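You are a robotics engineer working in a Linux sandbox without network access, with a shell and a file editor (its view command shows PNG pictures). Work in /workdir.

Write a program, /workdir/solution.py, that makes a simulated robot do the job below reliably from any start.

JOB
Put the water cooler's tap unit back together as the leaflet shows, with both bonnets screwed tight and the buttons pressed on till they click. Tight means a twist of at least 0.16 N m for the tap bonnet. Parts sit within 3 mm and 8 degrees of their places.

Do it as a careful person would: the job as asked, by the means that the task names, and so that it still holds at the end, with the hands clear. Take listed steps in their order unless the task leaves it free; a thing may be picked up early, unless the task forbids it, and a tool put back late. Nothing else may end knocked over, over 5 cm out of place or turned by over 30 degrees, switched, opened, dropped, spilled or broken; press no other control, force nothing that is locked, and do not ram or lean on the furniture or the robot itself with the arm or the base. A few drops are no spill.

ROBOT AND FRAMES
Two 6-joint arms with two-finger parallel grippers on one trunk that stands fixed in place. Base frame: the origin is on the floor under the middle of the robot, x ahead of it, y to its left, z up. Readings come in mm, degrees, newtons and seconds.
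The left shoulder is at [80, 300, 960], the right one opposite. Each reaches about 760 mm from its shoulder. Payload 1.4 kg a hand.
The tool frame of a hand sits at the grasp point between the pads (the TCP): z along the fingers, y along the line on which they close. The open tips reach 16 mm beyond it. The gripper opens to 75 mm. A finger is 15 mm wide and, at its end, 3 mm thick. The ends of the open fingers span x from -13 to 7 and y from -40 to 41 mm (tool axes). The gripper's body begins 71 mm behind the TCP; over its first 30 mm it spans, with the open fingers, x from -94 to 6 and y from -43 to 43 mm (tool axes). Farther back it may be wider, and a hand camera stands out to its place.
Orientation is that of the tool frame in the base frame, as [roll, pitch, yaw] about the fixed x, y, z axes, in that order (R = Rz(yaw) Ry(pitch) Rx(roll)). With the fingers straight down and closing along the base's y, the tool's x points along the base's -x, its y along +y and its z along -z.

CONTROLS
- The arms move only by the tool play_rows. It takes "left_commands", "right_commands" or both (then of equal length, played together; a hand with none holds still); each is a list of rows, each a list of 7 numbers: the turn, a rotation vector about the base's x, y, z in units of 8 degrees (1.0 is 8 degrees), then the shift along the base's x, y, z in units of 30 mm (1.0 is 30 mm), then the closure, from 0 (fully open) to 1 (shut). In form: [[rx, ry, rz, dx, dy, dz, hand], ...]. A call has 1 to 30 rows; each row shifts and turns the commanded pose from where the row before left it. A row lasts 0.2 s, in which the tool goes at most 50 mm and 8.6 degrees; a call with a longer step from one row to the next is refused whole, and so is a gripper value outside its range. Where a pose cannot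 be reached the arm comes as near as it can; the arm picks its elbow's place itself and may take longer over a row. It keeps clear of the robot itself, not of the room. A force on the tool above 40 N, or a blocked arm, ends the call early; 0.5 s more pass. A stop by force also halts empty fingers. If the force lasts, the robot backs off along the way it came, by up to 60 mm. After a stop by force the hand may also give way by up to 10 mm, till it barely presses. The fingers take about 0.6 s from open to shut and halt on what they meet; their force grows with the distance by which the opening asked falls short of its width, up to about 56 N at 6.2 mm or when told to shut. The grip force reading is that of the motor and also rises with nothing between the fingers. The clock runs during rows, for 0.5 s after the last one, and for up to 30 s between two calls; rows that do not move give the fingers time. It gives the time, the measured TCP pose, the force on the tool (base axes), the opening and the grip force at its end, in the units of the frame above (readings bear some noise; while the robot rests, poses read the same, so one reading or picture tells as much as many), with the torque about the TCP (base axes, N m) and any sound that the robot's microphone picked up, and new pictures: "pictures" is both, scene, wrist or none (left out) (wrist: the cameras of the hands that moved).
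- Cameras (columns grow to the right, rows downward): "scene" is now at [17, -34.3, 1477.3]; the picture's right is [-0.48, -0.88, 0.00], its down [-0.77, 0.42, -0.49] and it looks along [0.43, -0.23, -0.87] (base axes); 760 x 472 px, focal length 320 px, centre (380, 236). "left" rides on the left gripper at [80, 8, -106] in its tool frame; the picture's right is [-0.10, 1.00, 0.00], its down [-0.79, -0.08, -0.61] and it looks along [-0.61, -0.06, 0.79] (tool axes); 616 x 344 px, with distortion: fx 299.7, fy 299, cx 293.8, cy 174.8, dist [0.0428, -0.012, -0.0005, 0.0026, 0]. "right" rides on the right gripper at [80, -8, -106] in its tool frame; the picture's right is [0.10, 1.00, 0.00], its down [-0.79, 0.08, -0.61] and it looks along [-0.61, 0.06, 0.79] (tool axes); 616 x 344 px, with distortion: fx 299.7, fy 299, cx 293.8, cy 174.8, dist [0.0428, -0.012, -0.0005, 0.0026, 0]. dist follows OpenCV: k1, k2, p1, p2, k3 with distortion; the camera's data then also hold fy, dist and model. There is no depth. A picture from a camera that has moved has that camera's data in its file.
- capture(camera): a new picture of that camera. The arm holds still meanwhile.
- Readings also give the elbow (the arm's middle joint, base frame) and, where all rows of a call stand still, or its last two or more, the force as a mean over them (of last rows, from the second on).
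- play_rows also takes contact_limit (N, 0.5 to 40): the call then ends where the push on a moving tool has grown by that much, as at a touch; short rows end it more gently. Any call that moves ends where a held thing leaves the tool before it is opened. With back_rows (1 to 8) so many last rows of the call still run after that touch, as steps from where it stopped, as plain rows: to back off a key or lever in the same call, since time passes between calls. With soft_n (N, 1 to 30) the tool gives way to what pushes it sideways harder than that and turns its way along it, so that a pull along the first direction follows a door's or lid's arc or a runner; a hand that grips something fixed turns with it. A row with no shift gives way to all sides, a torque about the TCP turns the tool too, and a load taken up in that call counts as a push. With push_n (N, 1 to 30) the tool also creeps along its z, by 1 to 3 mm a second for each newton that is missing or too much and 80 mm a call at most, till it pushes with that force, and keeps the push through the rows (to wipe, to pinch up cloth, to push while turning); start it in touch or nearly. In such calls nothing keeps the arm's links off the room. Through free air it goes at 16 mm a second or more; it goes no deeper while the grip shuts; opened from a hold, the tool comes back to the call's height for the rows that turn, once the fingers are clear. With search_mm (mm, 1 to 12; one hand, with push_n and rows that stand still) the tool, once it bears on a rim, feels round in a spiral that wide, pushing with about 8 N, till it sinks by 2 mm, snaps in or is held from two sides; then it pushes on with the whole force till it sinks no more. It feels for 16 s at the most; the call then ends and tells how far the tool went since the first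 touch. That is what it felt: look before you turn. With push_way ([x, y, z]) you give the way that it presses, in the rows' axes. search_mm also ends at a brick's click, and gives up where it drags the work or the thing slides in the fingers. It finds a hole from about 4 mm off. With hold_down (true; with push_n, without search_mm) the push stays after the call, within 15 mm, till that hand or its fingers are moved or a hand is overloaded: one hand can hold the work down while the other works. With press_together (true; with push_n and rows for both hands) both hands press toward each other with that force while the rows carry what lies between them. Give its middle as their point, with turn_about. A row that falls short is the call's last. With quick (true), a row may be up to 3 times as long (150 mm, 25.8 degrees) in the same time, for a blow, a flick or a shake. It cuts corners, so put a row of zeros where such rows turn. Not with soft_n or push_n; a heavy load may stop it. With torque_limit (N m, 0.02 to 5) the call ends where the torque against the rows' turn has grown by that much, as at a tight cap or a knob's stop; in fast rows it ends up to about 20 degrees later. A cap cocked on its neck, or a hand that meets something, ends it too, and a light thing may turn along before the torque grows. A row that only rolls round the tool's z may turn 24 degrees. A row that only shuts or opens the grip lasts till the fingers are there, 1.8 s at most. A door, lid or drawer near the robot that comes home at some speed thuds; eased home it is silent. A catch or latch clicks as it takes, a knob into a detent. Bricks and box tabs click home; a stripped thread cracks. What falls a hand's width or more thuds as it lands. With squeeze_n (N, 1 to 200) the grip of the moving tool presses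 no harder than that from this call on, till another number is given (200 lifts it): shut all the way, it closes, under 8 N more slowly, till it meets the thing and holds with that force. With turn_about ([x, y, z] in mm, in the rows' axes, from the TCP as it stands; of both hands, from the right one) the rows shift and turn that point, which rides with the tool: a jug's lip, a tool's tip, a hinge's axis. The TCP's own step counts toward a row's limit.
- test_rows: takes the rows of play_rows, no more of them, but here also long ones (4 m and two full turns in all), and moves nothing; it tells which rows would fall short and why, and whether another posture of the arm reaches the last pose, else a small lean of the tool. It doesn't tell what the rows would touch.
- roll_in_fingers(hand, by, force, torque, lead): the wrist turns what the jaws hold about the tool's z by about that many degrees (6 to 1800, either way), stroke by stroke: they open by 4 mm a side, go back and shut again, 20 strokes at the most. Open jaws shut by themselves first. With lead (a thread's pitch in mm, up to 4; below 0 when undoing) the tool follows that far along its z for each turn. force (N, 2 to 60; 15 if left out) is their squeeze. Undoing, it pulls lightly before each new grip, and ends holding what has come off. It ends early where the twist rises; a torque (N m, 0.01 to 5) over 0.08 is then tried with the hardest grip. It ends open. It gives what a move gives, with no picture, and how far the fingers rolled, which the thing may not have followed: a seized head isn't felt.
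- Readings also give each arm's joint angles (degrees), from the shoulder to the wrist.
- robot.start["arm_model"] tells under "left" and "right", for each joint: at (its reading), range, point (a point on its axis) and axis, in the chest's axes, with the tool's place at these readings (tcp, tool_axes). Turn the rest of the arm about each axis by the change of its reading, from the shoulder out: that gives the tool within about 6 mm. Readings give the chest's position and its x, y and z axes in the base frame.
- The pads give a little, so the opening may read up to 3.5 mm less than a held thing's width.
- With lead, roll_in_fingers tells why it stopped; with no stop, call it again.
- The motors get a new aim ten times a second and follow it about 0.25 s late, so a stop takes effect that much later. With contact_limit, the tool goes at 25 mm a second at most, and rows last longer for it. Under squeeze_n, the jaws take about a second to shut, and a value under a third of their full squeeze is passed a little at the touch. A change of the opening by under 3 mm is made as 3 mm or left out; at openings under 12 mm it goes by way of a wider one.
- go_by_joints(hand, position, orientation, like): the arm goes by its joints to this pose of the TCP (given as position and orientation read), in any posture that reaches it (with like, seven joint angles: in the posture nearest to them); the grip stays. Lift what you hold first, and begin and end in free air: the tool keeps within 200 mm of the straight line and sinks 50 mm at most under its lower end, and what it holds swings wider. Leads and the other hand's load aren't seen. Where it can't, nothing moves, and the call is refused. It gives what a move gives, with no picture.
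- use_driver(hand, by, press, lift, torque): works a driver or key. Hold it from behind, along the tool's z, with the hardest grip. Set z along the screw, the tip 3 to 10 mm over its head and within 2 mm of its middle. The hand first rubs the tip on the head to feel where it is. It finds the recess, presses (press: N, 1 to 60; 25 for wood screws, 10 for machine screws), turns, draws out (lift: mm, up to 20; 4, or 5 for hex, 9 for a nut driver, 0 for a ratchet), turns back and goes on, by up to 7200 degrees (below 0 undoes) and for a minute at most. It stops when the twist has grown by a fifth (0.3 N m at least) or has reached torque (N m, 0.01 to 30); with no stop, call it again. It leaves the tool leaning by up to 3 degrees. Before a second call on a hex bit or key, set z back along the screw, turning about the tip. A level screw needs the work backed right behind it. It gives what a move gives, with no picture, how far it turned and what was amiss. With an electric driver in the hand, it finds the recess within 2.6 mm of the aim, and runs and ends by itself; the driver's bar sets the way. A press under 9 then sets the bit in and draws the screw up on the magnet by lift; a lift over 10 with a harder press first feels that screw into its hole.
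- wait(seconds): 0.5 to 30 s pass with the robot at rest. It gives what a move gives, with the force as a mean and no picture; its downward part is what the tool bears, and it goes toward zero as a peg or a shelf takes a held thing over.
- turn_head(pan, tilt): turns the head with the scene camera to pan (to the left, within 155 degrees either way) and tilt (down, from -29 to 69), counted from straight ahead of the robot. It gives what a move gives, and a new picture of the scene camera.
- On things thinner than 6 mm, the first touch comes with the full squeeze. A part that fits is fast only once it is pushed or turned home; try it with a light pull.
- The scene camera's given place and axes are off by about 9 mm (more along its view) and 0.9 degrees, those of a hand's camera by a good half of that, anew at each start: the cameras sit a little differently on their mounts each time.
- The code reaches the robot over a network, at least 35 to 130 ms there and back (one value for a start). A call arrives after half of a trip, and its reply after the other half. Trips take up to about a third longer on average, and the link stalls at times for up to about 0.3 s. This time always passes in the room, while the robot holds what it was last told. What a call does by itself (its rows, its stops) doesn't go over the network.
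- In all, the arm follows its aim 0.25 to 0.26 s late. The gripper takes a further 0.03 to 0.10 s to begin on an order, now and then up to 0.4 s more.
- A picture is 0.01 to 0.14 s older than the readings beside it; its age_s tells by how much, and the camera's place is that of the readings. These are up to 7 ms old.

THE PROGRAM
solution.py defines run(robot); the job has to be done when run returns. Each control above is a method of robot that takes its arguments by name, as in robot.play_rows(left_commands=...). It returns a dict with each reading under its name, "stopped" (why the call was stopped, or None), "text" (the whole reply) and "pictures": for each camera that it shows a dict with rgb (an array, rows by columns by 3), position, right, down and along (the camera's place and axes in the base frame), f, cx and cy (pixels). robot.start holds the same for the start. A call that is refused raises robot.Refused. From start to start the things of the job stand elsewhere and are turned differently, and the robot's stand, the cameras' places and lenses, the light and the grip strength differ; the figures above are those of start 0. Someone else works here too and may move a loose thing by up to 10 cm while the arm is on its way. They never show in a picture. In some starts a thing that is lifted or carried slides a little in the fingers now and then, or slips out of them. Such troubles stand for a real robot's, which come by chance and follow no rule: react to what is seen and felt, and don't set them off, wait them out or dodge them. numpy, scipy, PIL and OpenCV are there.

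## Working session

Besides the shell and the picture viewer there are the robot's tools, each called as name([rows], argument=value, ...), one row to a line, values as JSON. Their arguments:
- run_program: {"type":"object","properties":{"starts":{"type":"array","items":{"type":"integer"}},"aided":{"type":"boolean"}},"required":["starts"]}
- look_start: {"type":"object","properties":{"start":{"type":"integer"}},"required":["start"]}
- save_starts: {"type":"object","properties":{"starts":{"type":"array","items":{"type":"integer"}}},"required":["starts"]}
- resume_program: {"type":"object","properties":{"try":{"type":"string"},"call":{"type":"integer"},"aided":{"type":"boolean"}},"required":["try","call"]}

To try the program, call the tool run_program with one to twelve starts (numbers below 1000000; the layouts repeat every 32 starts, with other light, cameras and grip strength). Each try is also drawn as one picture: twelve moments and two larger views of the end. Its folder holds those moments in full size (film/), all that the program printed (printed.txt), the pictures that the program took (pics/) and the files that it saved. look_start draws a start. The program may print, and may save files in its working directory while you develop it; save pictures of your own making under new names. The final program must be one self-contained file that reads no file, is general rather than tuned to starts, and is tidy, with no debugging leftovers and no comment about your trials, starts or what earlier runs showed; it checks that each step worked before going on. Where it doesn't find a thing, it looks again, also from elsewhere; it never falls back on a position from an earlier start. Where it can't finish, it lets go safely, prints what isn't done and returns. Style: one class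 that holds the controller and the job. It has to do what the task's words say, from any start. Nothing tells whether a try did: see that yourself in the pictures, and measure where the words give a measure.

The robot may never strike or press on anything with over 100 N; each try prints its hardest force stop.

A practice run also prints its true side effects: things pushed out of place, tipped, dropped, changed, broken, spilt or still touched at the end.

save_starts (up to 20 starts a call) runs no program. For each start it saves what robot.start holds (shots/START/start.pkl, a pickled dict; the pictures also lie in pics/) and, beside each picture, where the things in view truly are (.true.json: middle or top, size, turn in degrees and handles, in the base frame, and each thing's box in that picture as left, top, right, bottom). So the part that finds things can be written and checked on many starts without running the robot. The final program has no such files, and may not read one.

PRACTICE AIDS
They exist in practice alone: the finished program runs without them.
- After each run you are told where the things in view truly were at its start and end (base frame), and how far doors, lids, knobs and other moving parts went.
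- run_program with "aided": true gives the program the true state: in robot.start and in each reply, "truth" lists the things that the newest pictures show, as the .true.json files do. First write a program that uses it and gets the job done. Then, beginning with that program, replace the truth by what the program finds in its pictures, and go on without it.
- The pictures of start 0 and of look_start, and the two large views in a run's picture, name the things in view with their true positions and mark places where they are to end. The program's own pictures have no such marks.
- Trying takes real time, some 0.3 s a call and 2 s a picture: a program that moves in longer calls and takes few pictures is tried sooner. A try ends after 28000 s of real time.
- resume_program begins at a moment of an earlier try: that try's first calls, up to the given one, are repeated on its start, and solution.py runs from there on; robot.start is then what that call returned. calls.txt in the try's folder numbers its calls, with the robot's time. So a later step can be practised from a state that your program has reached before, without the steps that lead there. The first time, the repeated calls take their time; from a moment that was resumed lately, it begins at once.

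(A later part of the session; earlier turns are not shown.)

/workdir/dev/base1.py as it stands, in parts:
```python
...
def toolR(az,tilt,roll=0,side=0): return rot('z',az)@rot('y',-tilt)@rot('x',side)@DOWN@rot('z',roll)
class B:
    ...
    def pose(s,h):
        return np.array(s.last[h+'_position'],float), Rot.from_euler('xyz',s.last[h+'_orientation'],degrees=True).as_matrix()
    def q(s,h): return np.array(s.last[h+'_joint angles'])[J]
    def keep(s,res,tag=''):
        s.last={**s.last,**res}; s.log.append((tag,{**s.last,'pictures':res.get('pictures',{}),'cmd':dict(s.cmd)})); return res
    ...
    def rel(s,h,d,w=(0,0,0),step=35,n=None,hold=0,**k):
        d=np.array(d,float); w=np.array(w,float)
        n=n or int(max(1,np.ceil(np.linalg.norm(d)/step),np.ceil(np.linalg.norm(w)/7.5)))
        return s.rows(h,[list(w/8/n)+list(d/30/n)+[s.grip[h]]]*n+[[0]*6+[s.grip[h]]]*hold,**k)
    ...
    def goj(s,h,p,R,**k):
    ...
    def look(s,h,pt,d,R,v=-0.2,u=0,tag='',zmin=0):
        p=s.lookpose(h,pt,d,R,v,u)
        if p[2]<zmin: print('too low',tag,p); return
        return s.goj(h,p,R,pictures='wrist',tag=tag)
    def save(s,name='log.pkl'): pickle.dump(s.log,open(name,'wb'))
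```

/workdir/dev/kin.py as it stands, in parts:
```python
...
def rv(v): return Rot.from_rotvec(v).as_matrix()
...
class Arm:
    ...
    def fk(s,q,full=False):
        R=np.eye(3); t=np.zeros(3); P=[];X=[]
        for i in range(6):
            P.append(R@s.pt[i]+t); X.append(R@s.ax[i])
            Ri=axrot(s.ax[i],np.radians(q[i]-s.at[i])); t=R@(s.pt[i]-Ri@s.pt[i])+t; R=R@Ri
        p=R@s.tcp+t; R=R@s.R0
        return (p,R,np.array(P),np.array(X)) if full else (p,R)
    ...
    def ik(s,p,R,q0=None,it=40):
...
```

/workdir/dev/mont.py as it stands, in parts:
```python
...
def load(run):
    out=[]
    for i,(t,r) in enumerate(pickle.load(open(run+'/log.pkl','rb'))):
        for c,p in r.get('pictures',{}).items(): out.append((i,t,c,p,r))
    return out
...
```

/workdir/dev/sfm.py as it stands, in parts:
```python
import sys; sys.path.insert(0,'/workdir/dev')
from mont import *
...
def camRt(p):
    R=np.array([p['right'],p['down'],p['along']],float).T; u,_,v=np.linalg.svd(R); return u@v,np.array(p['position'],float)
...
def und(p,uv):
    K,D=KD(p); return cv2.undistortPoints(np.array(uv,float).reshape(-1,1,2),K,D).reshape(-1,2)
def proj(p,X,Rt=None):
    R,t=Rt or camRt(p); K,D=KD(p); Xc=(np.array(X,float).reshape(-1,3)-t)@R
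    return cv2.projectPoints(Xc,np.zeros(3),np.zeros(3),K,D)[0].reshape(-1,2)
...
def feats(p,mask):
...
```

View /tmp/b.png

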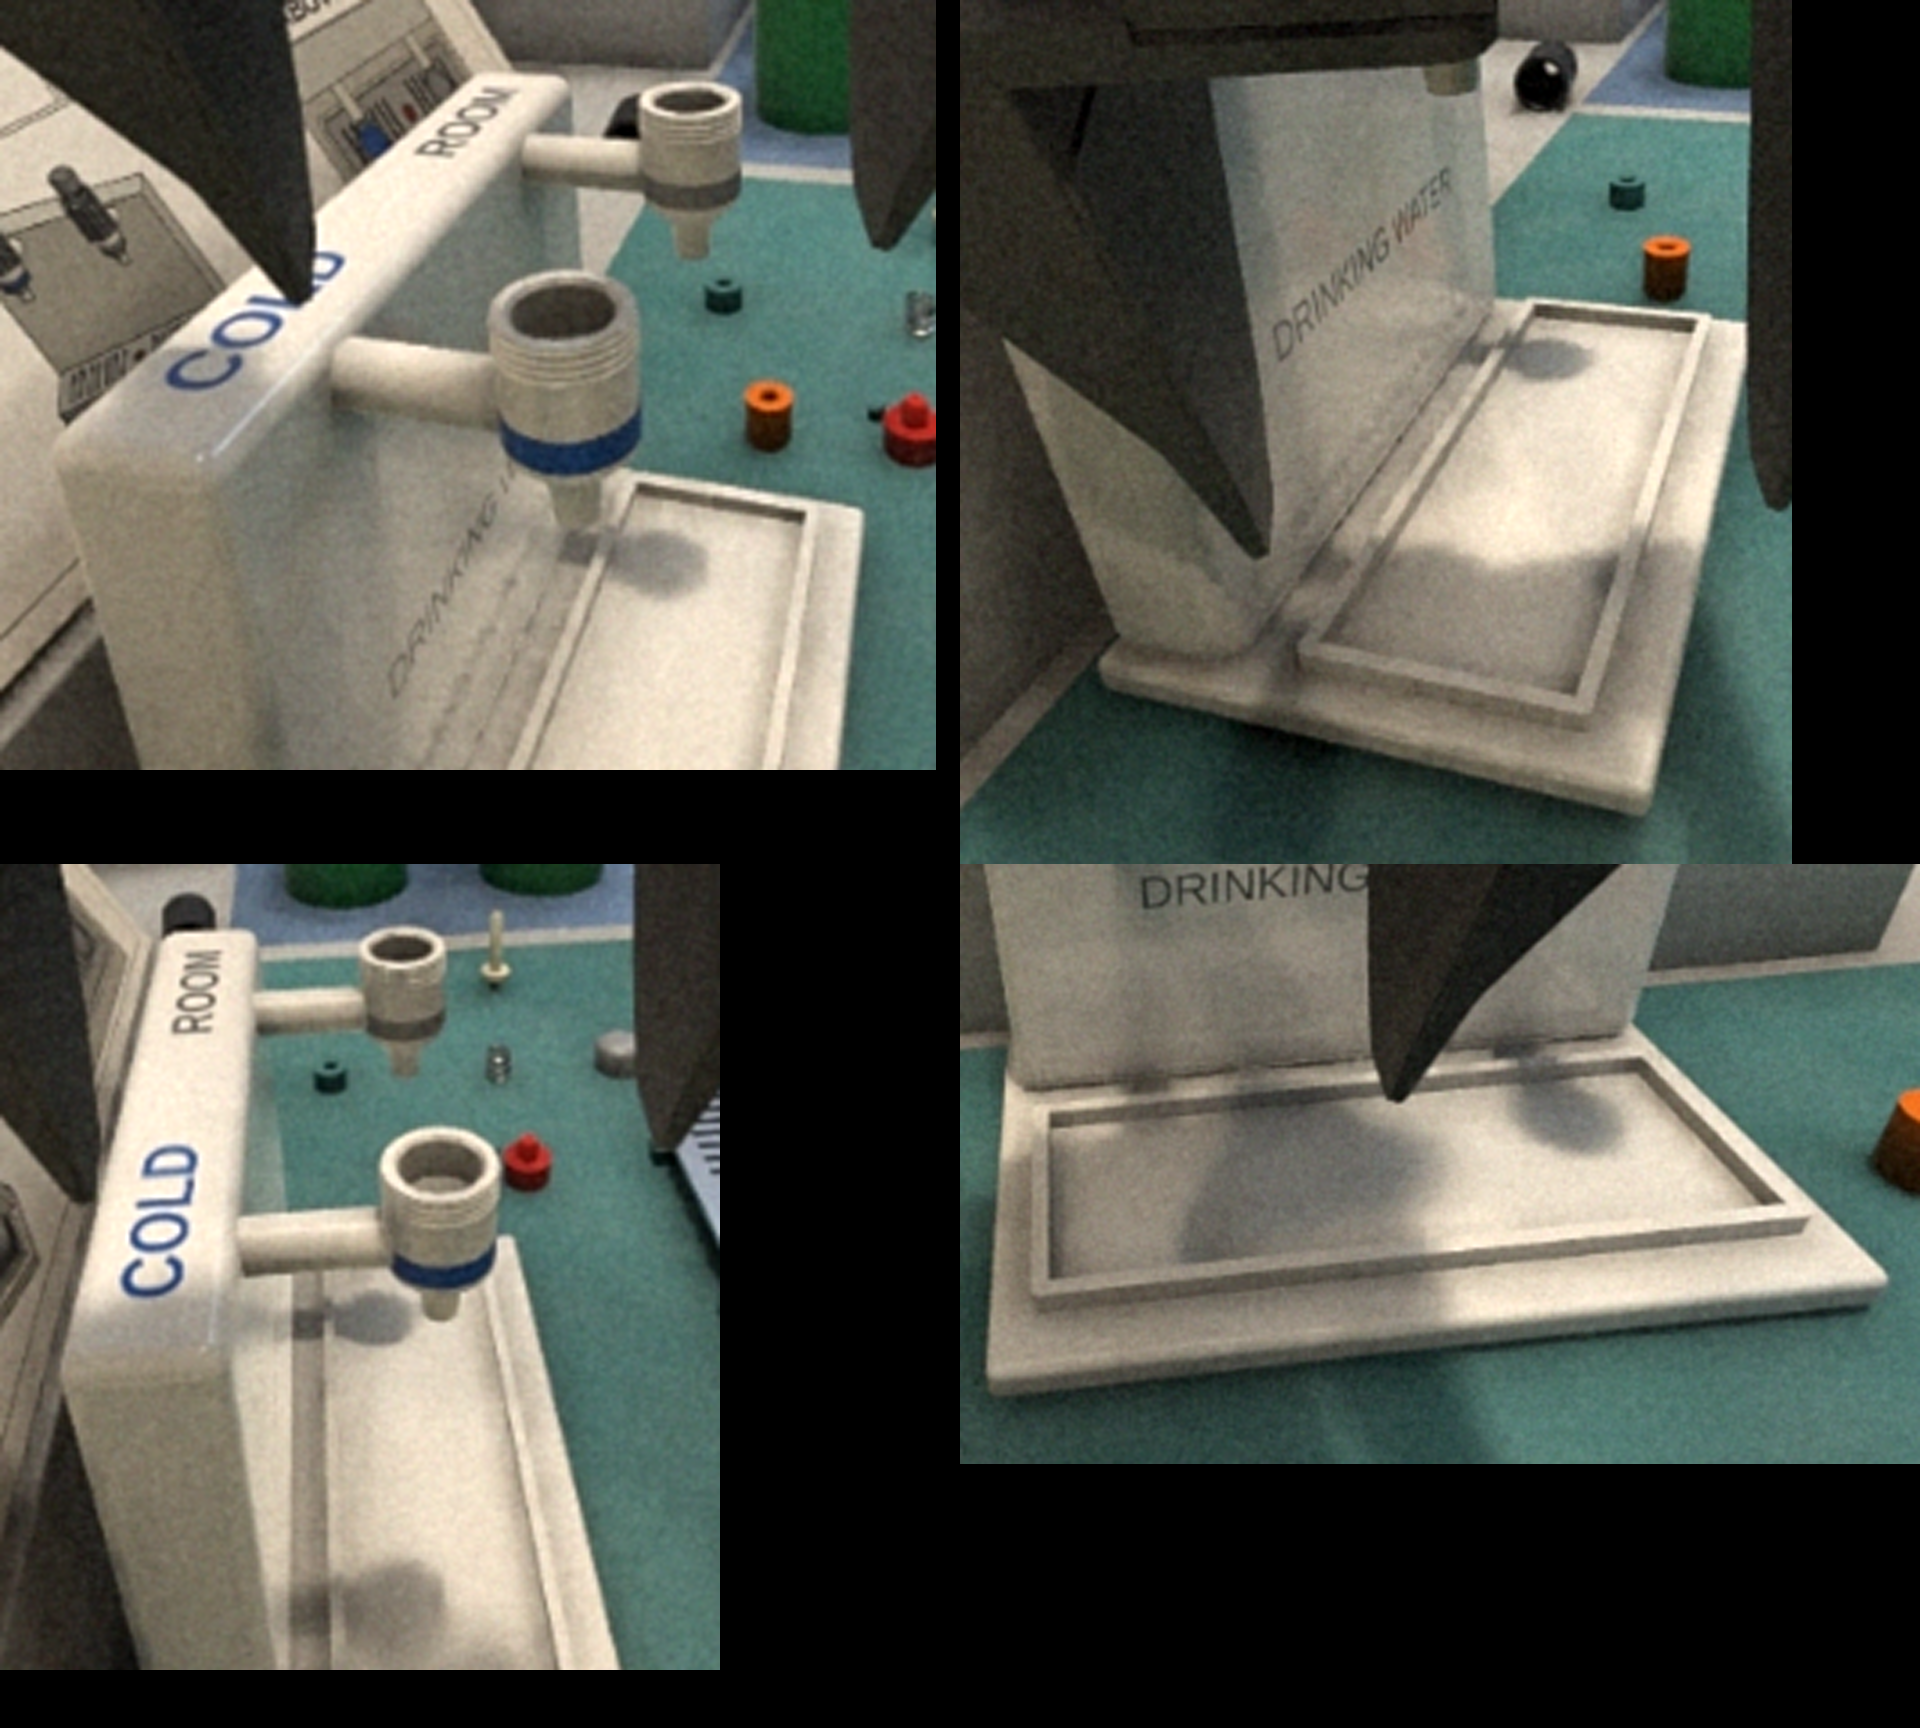

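```bash
cd /workdir && cat > dev/ba.py <<'E'
import sys; sys.path.insert(0,'/workdir/dev')
from sfm import *
run='runs/005_start13'
L=[l for l in load(run) if l[2]!='scene']
masks={h:cv2.erode((np.load(f'/tmp/mask_{h}.npy')>95).astype(np.uint8),np.ones((9,9))) for h in('left','right')}
F=[feats(l[3],masks[l[2]]) for l in L]
N=[und(l[3],f[0]) for l,f in zip(L,F)]
P0=[camRt(l[3]) for l in L]
def tri(rays):
    A=np.zeros((3,3));b=np.zeros(3)
    for o,d in rays:
        M=np.eye(3)-np.outer(d,d);A+=M;b+=M@o
    return np.linalg.solve(A+1e-9*np.eye(3),b)
def ray(P,n):
    d=P[0]@np.r_[n,1]; return P[1],d/np.linalg.norm(d)
pairs=[]
for i in range(len(L)):
    for j in range(i):
        S=F[i][1]@F[j][1].T; a=S.argmax(1); s=np.sort(S,1)
        d1=np.sqrt(2-2*s[:,-1]+1e-6); d2=np.sqrt(2-2*s[:,-2]+1e-6)
        ok=np.where((d1<.85*d2)&(S.argmax(0)[a]==np.arange(len(a))))[0]
        m=[]
        for u in ok:
            r1,r2=ray(P0[i],N[i][u]),ray(P0[j],N[j][a[u]]); X=tri([r1,r2])
            d=[(X-o)@dd for o,dd in(r1,r2)]
            if min(d)<80 or max(d)>1200: continue
            if np.linalg.norm(X-r1[0]-d[0]*r1[1])<0.05*d[0]: m.append((u,a[u]))
        if len(m)<18: continue
        m=np.array(m); E,inl=cv2.findEssentialMat(N[i][m[:,0]],N[j][m[:,1]],np.eye(3),cv2.RANSAC,0.999,1/300)
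        if inl is None or inl.sum()<18: continue
        pairs.append((i,j,m[inl.ravel()>0]))
print(len(pairs),np.bincount([p[0] for p in pairs]+[p[1] for p in pairs]))
par={}
def find(a):
    while par.setdefault(a,a)!=a: a=par[a]
    return a
for i,j,m in pairs:
    for u,v in m: par[find((i,u))]=find((j,v))
tr={}
for a in list(par): tr.setdefault(find(a),[]).append(a)
tracks=[[(i,N[i][u]) for i,u in t] for t in tr.values() if len({i for i,_ in t})==len(t) and len(t)>=3]
print(len(tracks))
# anchors
anch=[]
truth={ (t['name'],tuple(t['centre'])) for l in L for t in l[4]['truth']}
for k,l in enumerate(L):
    im=cv2.GaussianBlur(l[3]['rgb'].astype(np.float32),(0,0),.7)+4; r,g,b=im[...,0],im[...,1],im[...,2]
    for name,m in (('tap seal',(r>1.35*g)&(g>1.4*b)),('blue tap button',(b>1.35*g)&(b>1.6*r))):
        n,lab,st,ce=cv2.connectedComponentsWithStats(m.astype(np.uint8))
        for nm,c in truth:
            if nm!=name: continue
            R,t=P0[k]; z=((np.array(c)-t)@R)[2]
            if z<50: continue
            uv=proj(l[3],c)[0]; ar=(300/z)**2*(420 if 'seal' in nm else 520)
            for q in range(1,n):
                x,y,w,h,a=st[q]
                if np.linalg.norm(ce[q]-uv)<35 and .6*ar<a<1.8*ar and x>1 and y>1 and x+w<615 and y+h<343:
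                    hull=cv2.convexHull(np.argwhere(lab==q)[:,::-1]); M=cv2.moments(hull); cc=np.array([M['m10'],M['m01']])/M['m00']
                    if masks[l[2]][y:y+h,x:x+w].all(): anch.append((k,np.array(c),und(l[3],cc)[0],nm))
print(len(anch),'anchors')
pickle.dump((tracks,anch,P0),open('/tmp/tracks.pkl','wb'))
E
time python3 dev/ba.py
cat > dev/ba2.py <<'E'
import sys; sys.path.insert(0,'/workdir/dev')
from sfm import *
import scipy.sparse as sp, scipy.sparse.linalg as spl
L=[l for l in load('runs/005_start13') if l[2]!='scene']
tracks,anch,P0=pickle.load(open('/tmp/tracks.pkl','rb'))
def tri(rays):
    A=np.zeros((3,3));b=np.zeros(3)
    for o,d in rays:
        M=np.eye(3)-np.outer(d,d);A+=M;b+=M@o
    return np.linalg.solve(A+1e-9*np.eye(3),b)
def ray(P,n):
    d=P[0]@np.r_[n,1]; return P[1],d/np.linalg.norm(d)
X=np.array([tri([ray(P0[i],n) for i,n in t]) for t in tracks])
ok=[all(80<((x-P0[i][1])@P0[i][0])[2]<1200 for i,n in t) for x,t in zip(X,tracks)]
tracks=[t for t,o in zip(tracks,ok) if o]; X=X[ok]
nt=len(X); nc=len(P0)
A=sorted({tuple(a[1]) for a in anch})
X=np.vstack([X,A])
ci=np.array([i for t in tracks for i,_ in t]+[a[0] for a in anch]); pi=np.array([k for k,t in enumerate(tracks) for _ in t]+[nt+A.index(tuple(a[1])) for a in anch]); ob=np.array([n for t in tracks for _,n in t]+[a[2] for a in anch])
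R=np.array([p[0] for p in P0]); T=np.array([p[1] for p in P0])
def skew(v): return np.stack([np.stack([0*v[:,0],-v[:,2],v[:,1]],1),np.stack([v[:,2],0*v[:,0],-v[:,0]],1),np.stack([-v[:,1],v[:,0],0*v[:,0]],1)],1)
for it in range(40):
    d=X[pi]-T[ci]; Xc=np.einsum('nji,nj->ni',R[ci],d); z=Xc[:,2]
    e=300*(Xc[:,:2]/z[:,None]-ob); en=np.linalg.norm(e,axis=1)
    s=max(.6,20*.8**it); w=1/np.sqrt(1+(en/s)**2)/.5; w[z<30]=0
    Jp=np.zeros((len(z),2,3)); Jp[:,0,0]=Jp[:,1,1]=300/z; Jp[:,:,2]=-300*Xc[:,:2]/z[:,None]**2
    JX=Jp@R[ci].transpose(0,2,1); Jc=np.concatenate([-JX,JX@skew(d)],2)
    Jall=np.concatenate([Jc,JX],2)*w[:,None,None]
    cols=np.concatenate([6*ci[:,None]+np.arange(6),6*nc+3*pi[:,None]+np.arange(3)],1)
    Jm=sp.csr_matrix((Jall.ravel(),(np.repeat(np.arange(2*len(z)),9),np.repeat(cols,2,0).ravel())),(2*len(z),6*nc+3*len(X)))
    pw=np.r_[np.tile([1/15]*3+[1/np.radians(5)]*3,nc),np.full(3*nt,1e-2),np.full(3*len(A),1/.3)]
    pe=np.r_[np.concatenate([np.r_[T[k]-P0[k][1],Rot.from_matrix(R[k]@P0[k][0].T).as_rotvec()] for k in range(nc)]),np.zeros(3*nt),(X[nt:]-A).ravel()]
    H=Jm.T@Jm+sp.diags(pw**2); g=Jm.T@(e*w[:,None]).ravel()+pw**2*pe
    dx=-spl.spsolve(H.tocsc(),g)
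    dc=dx[:6*nc].reshape(-1,6); T+=dc[:,:3]; R=Rot.from_rotvec(dc[:,3:]).as_matrix()@R; X+=dx[6*nc:].reshape(-1,3)
print('median',np.median(en),(en<1).mean(),'anch',en[-len(anch):].round(1))
for k in range(nc):
    l=L[k]; h=l[2]; n=((ci==k)&(en<1.5)).sum()
    dR=R[k]@P0[k][0].T; p=np.array(l[4][h+'_position']); Rt=Rot.from_euler('xyz',l[4][h+'_orientation'],degrees=True).as_matrix()
    w=Rot.from_matrix(dR).as_rotvec(degrees=True)
    print(k,h,n,np.array(l[4][h+'_joint angles'])[J].round(0),'cam',T[k]-P0[k][1],'tcp',T[k]+dR@(p-P0[k][1])-p,'rot',w,'tool',Rt.T@w)
pickle.dump((R,T,X,[((ci==k)&(en<1.5)).sum() for k in range(nc)]),open('/tmp/ba.pkl','wb'))
E
time python3 dev/ba2.py
```

```text
236 [19 23 18 17 14 20 19 23 23 22 21  7  7  4  4 17 21 21 21 16 19 20 21 20 18 21  4  7  5]
1106
36 anchors
median 0.27662995279979835 0.8012178353957965 anch [ 1.1  0.6  0.   0.2  0.5  0.4  0.5  0.4  0.2  0.3  0.1  1.2  1.6  0.5  0.8  0.4  0.2  0.1  0.2  0.4  0.3  0.2  0.4  0.7  0.5  0.2  0.4  0.3  0.4 22.9  0.4  0.2  3.2  2.1  0.3  0. ]
0 left 119 [45. 21. 75. 77. 97. 44.] cam [-5.57 -1.58 -4.45] tcp [-4.54  1.33 -3.6 ] rot [ 1.74 -0.64  0.08] tool [-1.72 -0.64  0.23]
1 left 250 [ 37.  -6. 111.  51.  90.  -1.] cam [-5.44 -0.36 -1.56] tcp [-5.06  0.98 -2.63] rot [ 1.54 -0.66 -0.28] tool [-1.36  0.42  0.93]
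2 left 248 [ 36. -20. 132.  29.  90.  -1.] cam [-5.33  1.71 -2.55] tcp [-5.43  2.04 -3.7 ] rot [ 1.54 -0.67 -0.32] tool [-1.05  0.4   1.29]
3 left 193 [ 23.   0. 104.  56.  74. -37.] cam [-5.28 -1.4   0.49] tcp [-4.82 -0.34 -0.93] rot [ 1.07 -0.73 -0.19] tool [-0.95  0.62  0.66]
4 left 104 [ 20.  20.  76.  75.  72. -66.] cam [-5.72 -2.31  2.05] tcp [-4.79 -1.24  0.42] rot [ 0.82 -0.79 -0.05] tool [-0.75  0.79  0.34]
5 left 162 [ 32. -10. 116.  44.  87. -65.] cam [-5.67 -0.74 -0.13] tcp [-5.1   0.54 -1.76] rot [ 0.99 -0.63 -0.16] tool [-0.38  0.86  0.72]
6 left 173 [ 41. -12. 119.  43.  92.  63.] cam [-6.03  0.71 -5.79] tcp [-5.55  2.94 -5.19] rot [ 1.84 -0.39  0.  ] tool [-1.44 -0.86  0.85]
7 left 226 [33. 12. 94. 54. 89. -4.] cam [-5.16 -0.52 -0.89] tcp [-4.65  0.89 -1.71] rot [ 1.44 -0.7  -0.31] tool [-1.37  0.31  0.83]
8 left 314 [ 32.  -7. 123.  25.  86.  -5.] cam [-5.5   1.29 -1.41] tcp [-5.61  1.69 -2.76] rot [ 1.5  -0.52 -0.27] tool [-0.98  0.5   1.17]
9 left 153 [ 26.   6. 103.  47.  71. -38.] cam [-5.25 -0.41  0.39] tcp [-4.87  0.58 -1.45] rot [ 1.16 -0.75 -0.16] tool [-0.9   0.79  0.71]
10 left 139 [ 41.   6. 103.  47. 109.  37.] cam [-6.78  0.   -4.64] tcp [-6.16  1.68 -3.45] rot [ 1.68 -0.66  0.05] tool [-1.48 -0.67  0.79]
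11 left 57 [ 33.  23. 105.  42.  90.  -4.] cam [-3.99  0.02 -0.28] tcp [-2.79  2.11 -0.78] rot [ 1.41 -0.84 -0.14] tool [-1.58  0.19  0.43]
12 left 50 [ 31.   7. 137.   6.  87.  -6.] cam [-3.14  1.91 -0.06] tcp [-2.96  3.25 -1.7 ] rot [ 1.66 -0.43 -0.17] tool [-1.29  0.67  0.93]
13 left 28 [ 39.  17. 118.  30. 102.  38.] cam [-3.99  0.97 -3.87] tcp [-2.91  3.74 -2.5 ] rot [ 1.72 -0.82  0.3 ] tool [-1.72 -0.81  0.32]
14 left 35 [ 26.  18. 116.  31.  77. -39.] cam [-4.6  -0.09  1.54] tcp [-3.18  1.69 -0.23] rot [ 1.29 -0.9   0.13] tool [-1.3   0.83  0.32]
15 right 90 [51. 33. 57. 84. 98. 50.] cam [-5.06 -3.64 -7.37] tcp [-3.66 -6.35 -6.14] rot [-0.15 -0.74 -1.47] tool [ 0.4  -0.75  1.42]
16 right 201 [ 42.   2. 102.  51.  90.  -1.] cam [-4.49 -3.08 -7.83] tcp [-1.93 -4.28 -6.16] rot [ 0.23 -0.93 -1.02] tool [ 0.85 -0.83  0.74]
17 right 216 [ 42. -11. 125.  26.  89.  -1.] cam [-3.53 -3.65 -7.66] tcp [-1.85 -4.71 -6.08] rot [ 0.34 -0.66 -0.79] tool [ 0.66 -0.71  0.49]
18 right 223 [ 30.   9.  95.  56.  75. -35.] cam [-4.17 -1.64 -6.35] tcp [-0.89 -1.83 -4.68] rot [ 0.53 -0.93 -1.15] tool [ 1.09 -0.84  0.76]
19 right 124 [ 28.  30.  62.  80.  72. -64.] cam [-4.73 -0.69 -3.61] tcp [-0.84  0.2  -2.85] rot [ 0.5  -1.04 -1.31] tool [ 1.45 -0.43  0.87]
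20 right 140 [ 39.  -2. 109.  43.  88. -64.] cam [-5.13 -1.77 -5.62] tcp [-1.77 -0.81 -3.73] rot [ 0.88 -0.94 -1.1 ] tool [ 1.39 -0.18  0.95]
21 right 137 [ 46.  -4. 112.  42.  91.  63.] cam [-5.43 -5.08 -9.54] tcp [-4.76 -7.17 -9.  ] rot [-0.02 -0.28 -1.06] tool [ 0.18 -0.71  0.82]
22 right 225 [40. 20. 84. 56. 89. -3.] cam [-4.41 -2.86 -6.43] tcp [-1.62 -4.05 -4.77] rot [ 0.25 -0.95 -1.11] tool [ 0.82 -0.87  0.88]
23 right 240 [ 39.   0. 116.  24.  87.  -4.] cam [-3.59 -3.52 -6.85] tcp [-1.88 -4.62 -5.29] rot [ 0.35 -0.63 -0.83] tool [ 0.66 -0.7   0.53]
24 right 178 [ 33.  14.  94.  48.  71. -36.] cam [-3.44 -2.   -5.71] tcp [-0.32 -2.16 -4.31] rot [ 0.47 -0.83 -1.13] tool [ 1.14 -0.68  0.65]
25 right 157 [ 48.  16.  92.  51. 112.  43.] cam [-4.31 -4.26 -6.13] tcp [-3.62 -6.89 -4.93] rot [ 0.23 -0.55 -1.33] tool [ 0.47 -0.56  1.26]
26 right 33 [39. 30. 94. 46. 90. -3.] cam [-1.96 -3.85 -5.83] tcp [ 2.17 -5.92 -4.25] rot [-0.   -1.3  -1.69] tool [ 1.16 -0.94  1.53]
27 right 51 [ 38.  14. 128.   8.  88.  -4.] cam [-1.43 -3.37 -4.59] tcp [ 0.66 -4.85 -3.79] rot [ 0.09 -0.45 -1.07] tool [ 0.74 -0.39  0.81]
28 right 24 [ 46.  25. 105.  35. 104.  44.] cam [-0.08 -5.35 -4.7 ] tcp [ 0.26 -7.73 -4.48] rot [ 0.08 -0.11 -1.27] tool [ 0.37 -0.12  1.22]
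29 right 1 [ 34.  25. 106.  34.  78. -38.] cam [ 1.28 -0.23 -0.21] tcp [ 4.09 -1.13 -0.56] rot [-0.27 -0.39 -1.22] tool [0.82 0.14 1.  ]
real	0m14.304s
user	0m22.928s
sys	0m1.033s

real	0m22.959s
user	0m21.516s
sys	0m1.230s
```

```bash
cd /workdir && cat > /tmp/t.py <<'E'
import sys; sys.path.insert(0,'/workdir/dev')
from sfm import *
L=[l for l in load('runs/005_start13') if l[2]!='scene']
R,T,X,n=pickle.load(open('/tmp/ba.pkl','rb'))
st=pickle.load(open('shots/13/start.pkl','rb'))
A={h:Arm(st,h) for h in('left','right')}
def grav(a,q):
    p,Rt,P,Xa=a.fk(q,True)
    ms=[(1,1.3,(P[1]+P[2])/2),(2,1.0,(P[2]+P[3])/2),(3,.45,(P[3]+P[4])/2),(4,.4,(P[4]+P[5])/2),(5,.8,p+Rt@[-35,0,-90])]
    return np.array([sum(np.cross(c-P[j],[0,0,-9.81*m])@Xa[j]/1000 for k,m,c in ms if k>=j) for j in range(6)])
D=[]
for k,l in enumerate(L):
    if n[k]<45: continue
    h=l[2]; a=A[h]; p=np.array(l[4][h+'_position']); Rt=Rot.from_euler('xyz',l[4][h+'_orientation'],degrees=True).as_matrix()
    q,_=a.ik(p,Rt,np.array(l[4][h+'_joint angles'])[J]); Rc,tc=camRt(l[3])
    D.append((k,h,q,grav(a,q),Rt.T@Rc,Rt.T@(tc-p)))
print(D[0][4:],D[1][4:],D[-1][4:],D[0][3],D[5][3])
def res(x,useg,usek):
    out=[]
    for k,h,q,g,Rm,tm in D:
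        o=x[:12] if h=='left' else x[12:24]
        p,Rt=A[h].fk(q+o[:6]+useg*x[30:36]*g)
        Rc=Rt@rv(np.radians(o[9:12]))@Rm; tc=p+Rt@(tm+o[6:9])
        G=rv(np.radians(x[27:30])); Rc=G@Rc; tc=G@(tc-[400,0,800])+[400,0,800]+x[24:27]
        dR=R[k]@Rc.T
        out+=list(T[k]+dR@(p-tc)-p)+list(Rot.from_matrix(dR).as_rotvec(degrees=True)*3)
    return np.r_[out,x[:24]*np.tile([.1]*6+[.05]*3+[.3]*3,2),x[24:27]*.2,x[27:30]*1,x[30:]*.1]
for useg in (0,1):
    s=least_squares(res,np.zeros(36),args=(useg,0)); e=s.fun[:6*len(D)].reshape(-1,6)/[1,1,1,3,3,3]
    print(s.x[:12],s.x[12:24],s.x[24:30],s.x[30:],sep='\n'); print(e.std(0))
print(np.c_[[d[0] for d in D],e])
E
python3 /tmp/t.py
```

```text
(array([[-0.1 , -0.79, -0.61],
       [ 1.  , -0.08, -0.06],
       [ 0.  , -0.61,  0.79]]), array([  78.86,    8.79, -107.25])) (array([[-0.1 , -0.79, -0.61],
       [ 1.  , -0.08, -0.06],
       [ 0.  , -0.61,  0.79]]), array([  78.99,    8.69, -107.62])) (array([[ 0.1 , -0.79, -0.61],
       [ 1.  ,  0.08,  0.06],
       [ 0.  , -0.61,  0.79]]), array([  80.29,   -9.2 , -106.9 ])) [ 0.    8.63  5.6   0.33 -0.03 -0.  ] [ 0.    4.75  6.27  0.96 -0.03  0.03]
[-0.04  0.69  0.34  0.43 -0.09 -0.1  -0.98  0.2  -3.25 -0.39 -0.06  0.05]
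[-0.08  0.27  0.81 -0.37 -0.58  0.59 -1.65 -3.3  -0.65  0.6   0.06  0.35]
[ 1.9  -0.52  1.44  0.43 -1.64 -0.18]
[0. 0. 0. 0. 0. 0.]
[0.33 0.35 0.36 0.08 0.12 0.15]
[ 0.01  0.27  0.36  0.29 -0.1  -0.05 -0.55  0.13 -1.61 -0.4  -0.09  0.06]
[-0.03 -0.19  0.82 -0.48 -0.56  0.68 -1.24 -3.35  1.02  0.62  0.02  0.3 ]
[ 2.52 -0.43  2.5   0.45 -1.63 -0.18]
[0.   0.04 0.01 0.36 0.37 0.34]
[0.33 0.3  0.33 0.07 0.1  0.15]
[[ 0.    0.22  0.34 -0.37 -0.03  0.01  0.3 ]
 [ 1.    0.03 -0.32  0.04  0.03  0.08 -0.13]
 [ 2.   -0.21 -0.04  0.12  0.    0.   -0.26]
 [ 3.    0.15 -0.42  0.18  0.01 -0.03 -0.07]
 [ 4.   -0.22 -0.07  0.27  0.   -0.09  0.1 ]
 [ 5.    0.69  0.69  0.11 -0.06  0.08  0.1 ]
 [ 6.    0.34  0.4  -0.01  0.04  0.01  0.18]
 [ 7.    0.17 -0.02 -0.05 -0.02 -0.05 -0.14]
 [ 8.   -0.16 -0.02  0.21  0.04  0.03 -0.21]
 [ 9.   -0.01  0.    0.07  0.03 -0.08 -0.08]
 [10.   -0.69  0.04 -1.   -0.04 -0.18  0.18]
 [11.   -0.33 -0.29  0.25 -0.   -0.13  0.09]
 [12.    0.1  -0.21  0.22  0.23  0.19 -0.05]
 [15.   -0.33 -0.38 -0.43 -0.01 -0.01 -0.24]
 [16.   -0.25  0.28 -0.2   0.   -0.09  0.11]
 [17.   -0.26  0.17  0.23 -0.   -0.03  0.21]
 [18.    0.29  0.3  -0.07  0.08 -0.04  0.04]
 [19.   -0.08 -0.02  0.34 -0.08 -0.02 -0.04]
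 [20.    0.44 -0.52  0.02  0.02  0.01 -0.14]
 [21.    0.52 -0.43 -0.24 -0.04 -0.08 -0.13]
 [22.   -0.49  0.38 -0.16  0.07 -0.1   0.05]
 [23.   -0.27  0.28 -0.25  0.   -0.05  0.18]
 [24.    0.51 -0.14 -0.24  0.07 -0.07  0.04]
 [25.   -0.05  0.03  0.19 -0.02  0.1  -0.18]
 [27.   -0.01 -0.05  0.84 -0.2   0.29  0.03]]
```

```bash
cd /workdir && cat > /tmp/t.py <<'E'
import sys; sys.path.insert(0,'/workdir/dev')
from sfm import *
L=[l for l in load('runs/005_start13') if l[2]!='scene']
R,T,X,n=pickle.load(open('/tmp/ba.pkl','rb'))
crop={10:(160,130,3.6,0,0),5:(220,120,3.6,0,864),14:(260,120,3,960,864),15:(150,40,3.2,960,0)}
def ray(k,u,v):
    x0,y0,sc,ox,oy=crop[k]; x=615-(x0+(u-ox+.5)/sc-.5); y=343-(y0+(v-oy+.5)/sc-.5)
    d=R[k-1]@np.r_[und(L[k-1][3],[x,y])[0],1]; return T[k-1],d/np.linalg.norm(d)
def tri(*obs):
    A=np.zeros((3,3));b=np.zeros(3)
    for o,d in [ray(*a) for a in obs]:
        M=np.eye(3)-np.outer(d,d);A+=M;b+=M@o
    return np.linalg.solve(A,b)-[410,30,740]
print('cold',tri((10,565,307),(5,441,1163)))
print('room',tri((10,692,99),(5,402,947)))
print('fl',tri((14,1050,1277),(15,1577,693)))
print('bl',tri((14,1050,1112),(15,1318,640)))
print('br',tri((14,1642,1058),(15,1535,305)))
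print('fr',tri((14,1785,1205),(15,1697,320)))
print('base fl',tri((14,990,1375),(15,1648,790)))
print('pipe',tri((10,335,365),(5,238,1245)))
print('spout',tri((10,578,515),(5,443,1310)))
print('wall fl top',tri((10,205,455),(5,213,1335)))
P=X[(np.abs(X[:,1]-30)<200)&(X[:,2]>845)&(X[:,0]>490)&(X[:,0]<700)]
for _ in range(6):
    A=np.c_[P[:,1]-30,P[:,2]-840,np.ones(len(P))]; c=np.linalg.lstsq(A,P[:,0],rcond=None)[0]; e=np.abs(A@c-P[:,0]); P=P[e<max(.7,np.percentile(e,80))]
print('leaflet plane',c,len(P))
E
python3 /tmp/t.py
```

```text
cold [-20.08  50.62 176.28]
room [-20.02 -55.04 174.37]
fl [-48.13  84.57  18.14]
bl [12.05 84.87 17.63]
br [ 11.85 -85.52  15.5 ]
fr [-47.52 -84.71  15.9 ]
base fl [-65.8   97.75  10.76]
pipe [ 27.03  53.9  159.69]
spout [-19.54  52.23 130.91]
wall fl top [ 29.57  88.02 167.  ]
leaflet plane [ -0.01   0.55 493.2 ] 342
```

```bash
cd /workdir && cat dev/kin.py dev/base1.py > solution.py; cat >> solution.py <<'E'
def run(robot):
    b=B(robot); b.quiet=True
    h='left'; a=b.arm[h]
    b.goj('right',[250,-420,1000],toolR(0,10))
    b.goj(h,[480,100,960],toolR(-25,35))
    def show(tag):
        qm,_=a.ik(*b.pose(h),b.q(h),it=60); qc,_=a.ik(*b.cmd[h],b.q(h))
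        print(tag,'t',b.last['time_s'],'pos',b.pose(h)[0],'err',b.pose(h)[0]-b.cmd[h][0],'jerr',qm-qc,'F',b.last[h+'_force'])
    show('arr')
    for i in range(3):
        b.keep(robot.wait(seconds=2)); show('wait')
    for ax in range(3):
        for sg in (1,-1):
            for i in range(7):
                d=np.zeros(3); d[ax]=sg*1.0; b.rel(h,d); show(f'ax{ax} {sg}')
    for ax in range(3):
        for sg in (1,-1):
            d=np.zeros(3); d[ax]=sg*20.0; b.rel(h,d,n=4); show(f'big ax{ax} {sg}')
    for c in (0,.2,.4,.5,.6,.7,.8,.9,1):
        b.grip[h]=c; b.rel(h,[0,0,0],n=3,pictures='wrist',tag='open'); print(c,b.last[h+'_opening'],b.last[h+'_finger_force'],b.last['time_s'])
    b.grip[h]=.5
    b.goj(h,[300,350,1000],toolR(0,20))
    b.grip['right']=.6
    for R_ in (toolR(0,20,0),toolR(60,20,0),toolR(60,20,100),toolR(60,20,-100),toolR(0,60,0)):
        b.goj('right',[380,-130,900],R_)
        b.grip[h]=0
        p,R=b.pose('right'); c=p+R@[-20,0,-100]
        for a_,t,d in((-90,50,330),(-70,35,340)):
            b.look('left',c,d,toolR(a_,t),v=-0.12,tag='gripper')
        b.keep(robot.capture(camera='scene'),'scene')
        b.goj(h,[330,300,1000],toolR(-50,40))
    b.save()
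E
```

```text
(no output)
```

run_program(starts=[3], aided=true)

```text
start 3: the program ran to its end; ended at 133 s after 87 calls; force stops 0; side effects: none; picture: runs/007_start3/film.png
truly, at the start (base frame, mm): tap seal middle [509.0, 278.0, 751.0], turned 88.0 degrees; tap plunger middle [447.0, 260.0, 766.0], turned -39.0 degrees; tap spring middle [539.0, 167.0, 748.0], turned 172.0 degrees; tap seal middle [427.0, -245.0, 751.0], turned 59.0 degrees; tap plunger middle [633.0, -215.0, 766.0], turned 75.0 degrees; tap spring middle [675.0, -185.0, 748.0], turned 22.0 degrees; drip pan middle [436.0, 57.0, 752.0], turned 44.0 degrees; drip float middle [691.0, -294.0, 752.0], turned -91.0 degrees; drip grille middle [435.0, -125.0, 755.0], turned -90.0 degrees; tap bonnet middle [607.0, 260.0, 757.0], turned -90.0 degrees; blue tap button middle [646.0, 144.0, 748.0], turned 122.0 degrees; tap bonnet middle [368.0, -287.0, 757.0], turned 39.0 degrees; grey tap button middle [524.0, -151.0, 748.0], turned -98.0 degrees; yellow lead middle [318.0, 525.0, 743.0]; cup tube middle [458.0, -515.0, 805.0], turned -90.0 degrees; yellow plug middle [439.0, 477.0, 745.0], turned -90.0 degrees
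truly, at the end (base frame, mm): tap seal middle [509.0, 278.0, 751.0], turned 88.0 degrees; tap plunger middle [447.0, 260.0, 766.0], turned -39.0 degrees; tap spring middle [539.0, 167.0, 748.0], turned 172.0 degrees; tap seal middle [427.0, -245.0, 751.0], turned 59.0 degrees; tap plunger middle [633.0, -215.0, 766.0], turned 75.0 degrees; tap spring middle [675.0, -185.0, 748.0], turned 22.0 degrees; drip pan middle [436.0, 57.0, 752.0], turned 44.0 degrees; drip float middle [691.0, -294.0, 752.0], turned -91.0 degrees; drip grille middle [435.0, -125.0, 755.0], turned -90.0 degrees; tap bonnet middle [607.0, 260.0, 757.0], turned -90.0 degrees; blue tap button middle [646.0, 144.0, 748.0], turned 122.0 degrees; tap bonnet middle [368.0, -287.0, 757.0], turned 39.0 degrees; grey tap button middle [524.0, -151.0, 748.0], turned -98.0 degrees; cooler tap unit middle [610.0, -20.0, 829.0], turned -90.0 degrees; yellow lead middle [318.0, 525.0, 743.0]; yellow plug middle [439.0, 573.0, 745.0], turned -90.0 degrees
22 -0.17] F [-1.1, 1.0, -0.3]
ax2 1 t 39.7 pos [479.4 100.5 957.7] err [-0.6  0.5 -5.3] jerr [-0.08  0.36  0.52 -0.38 -0.21 -0.15] F [-0.1, 0.6, -0.9]
ax2 1 t 40.5 pos [480.1 100.3 960. ] err [ 0.1  0.3 -4. ] jerr [-0.1   0.32  0.35 -0.37 -0.22 -0.16] F [-0.6, 0.6, -0.2]
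ax2 1 t 41.3 pos [479.5 100.6 960.5] err [-0.5  0.6 -4.5] jerr [-0.1   0.26  0.5  -0.37 -0.22 -0.16] F [-0.9, 0.7, -0.5]
ax2 1 t 42.2 pos [480.2 100.3 962.1] err [ 0.2  0.3 -3.9] jerr [-0.11  0.42  0.15 -0.17 -0.22 -0.17] F [-0.1, 0.7, -0.4]
ax2 1 t 43.0 pos [479.9 100.3 962.1] err [-0.1  0.3 -4.9] jerr [-0.09  0.46  0.29 -0.25 -0.21 -0.15] F [-1.0, 0.3, 0.0]
ax2 -1 t 43.8 pos [479.9 100.2 962.1] err [-0.1  0.2 -3.9] jerr [-0.08  0.46  0.06 -0.02 -0.2  -0.14] F [-0.5, 0.6, 0.7]
ax2 -1 t 44.7 pos [480.1 100.5 962.2] err [ 0.1  0.5 -2.8] jerr [-0.11  0.36 -0.02  0.05 -0.17 -0.09] F [0.7, -0.8, -0.1]
ax2 -1 t 45.5 pos [480.2 100.1 962.1] err [ 0.2  0.1 -1.9] jerr [-0.08  0.4  -0.28  0.27 -0.2  -0.15] F [0.6, 0.0, 0.3]
ax2 -1 t 46.3 pos [480.3 100.6 961.1] err [ 0.3  0.6 -1.9] jerr [-0.14  0.38 -0.24  0.26 -0.18 -0.11] F [0.4, -0.2, 1.3]
ax2 -1 t 47.2 pos [480.4 100.1 960.9] err [ 0.4  0.1 -1.1] jerr [-0.09  0.34 -0.34  0.29 -0.21 -0.16] F [0.2, -0.8, 0.0]
ax2 -1 t 48.0 pos [480.1 100.6 959.7] err [ 0.1  0.6 -1.3] jerr [-0.12  0.32 -0.3   0.38 -0.17 -0.1 ] F [-0.5, 0.1, 0.8]
ax2 -1 t 48.8 pos [480.  100.6 959.6] err [ 0.   0.6 -0.4] jerr [-0.12  0.28 -0.45  0.57 -0.17 -0.1 ] F [1.8, -0.1, 0.1]
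big ax0 1 t 50.3 pos [497.5  98.7 963.2] err [-2.5 -1.3  3.2] jerr [ 0.37 -0.79  0.56 -0.17  0.43  0.46] F [-2.5, 0.8, 0.3]
big ax0 -1 t 51.7 pos [481.1 100.6 954.7] err [ 1.1  0.6 -5.3] jerr [-0.2   0.95 -0.42  0.27 -0.28 -0.24] F [0.8, -0.4, 0.1]
big ax1 1 t 53.1 pos [480.4 118.3 955.4] err [ 0.4 -1.7 -4.6] jerr [ 0.3   0.99 -0.6   0.4   0.46  0.48] F [1.8, -0.7, -0.1]
big ax1 -1 t 54.7 pos [479.1 101.4 962.3] err [-0.9  1.4  2.3] jerr [-0.22 -0.61  0.43 -0.12 -0.38 -0.26] F [-1.6, 0.8, 0.4]
big ax2 1 t 56.2 pos [479.3 101.1 980. ] err [-0.7  1.1  0. ] jerr [-0.19 -0.34  0.5  -0.26 -0.37 -0.24] F [-1.3, 1.6, -1.1]
big ax2 -1 t 57.6 pos [479.1 101.  963.7] err [-0.9  1.   3.7] jerr [-0.17 -0.68  0.25  0.03 -0.35 -0.22] F [1.2, -0.5, 0.3]
0 74.9 0.1 58.9
0.2 60.0 0.1 60.3
0.4 45.1 0.0 61.7
0.5 37.9 0.1 63.2
0.6 30.0 0.0 64.6
0.7 23.0 0.1 66.2
0.8 14.9 0.0 67.5
0.9 7.9 0.0 68.9
1 0.0 44.9 70.4
unreachable right None [380, -130, 900] [  28.51    2.43  124.54   35.8    79.71 -129.93] 0.00020580134483389313
```

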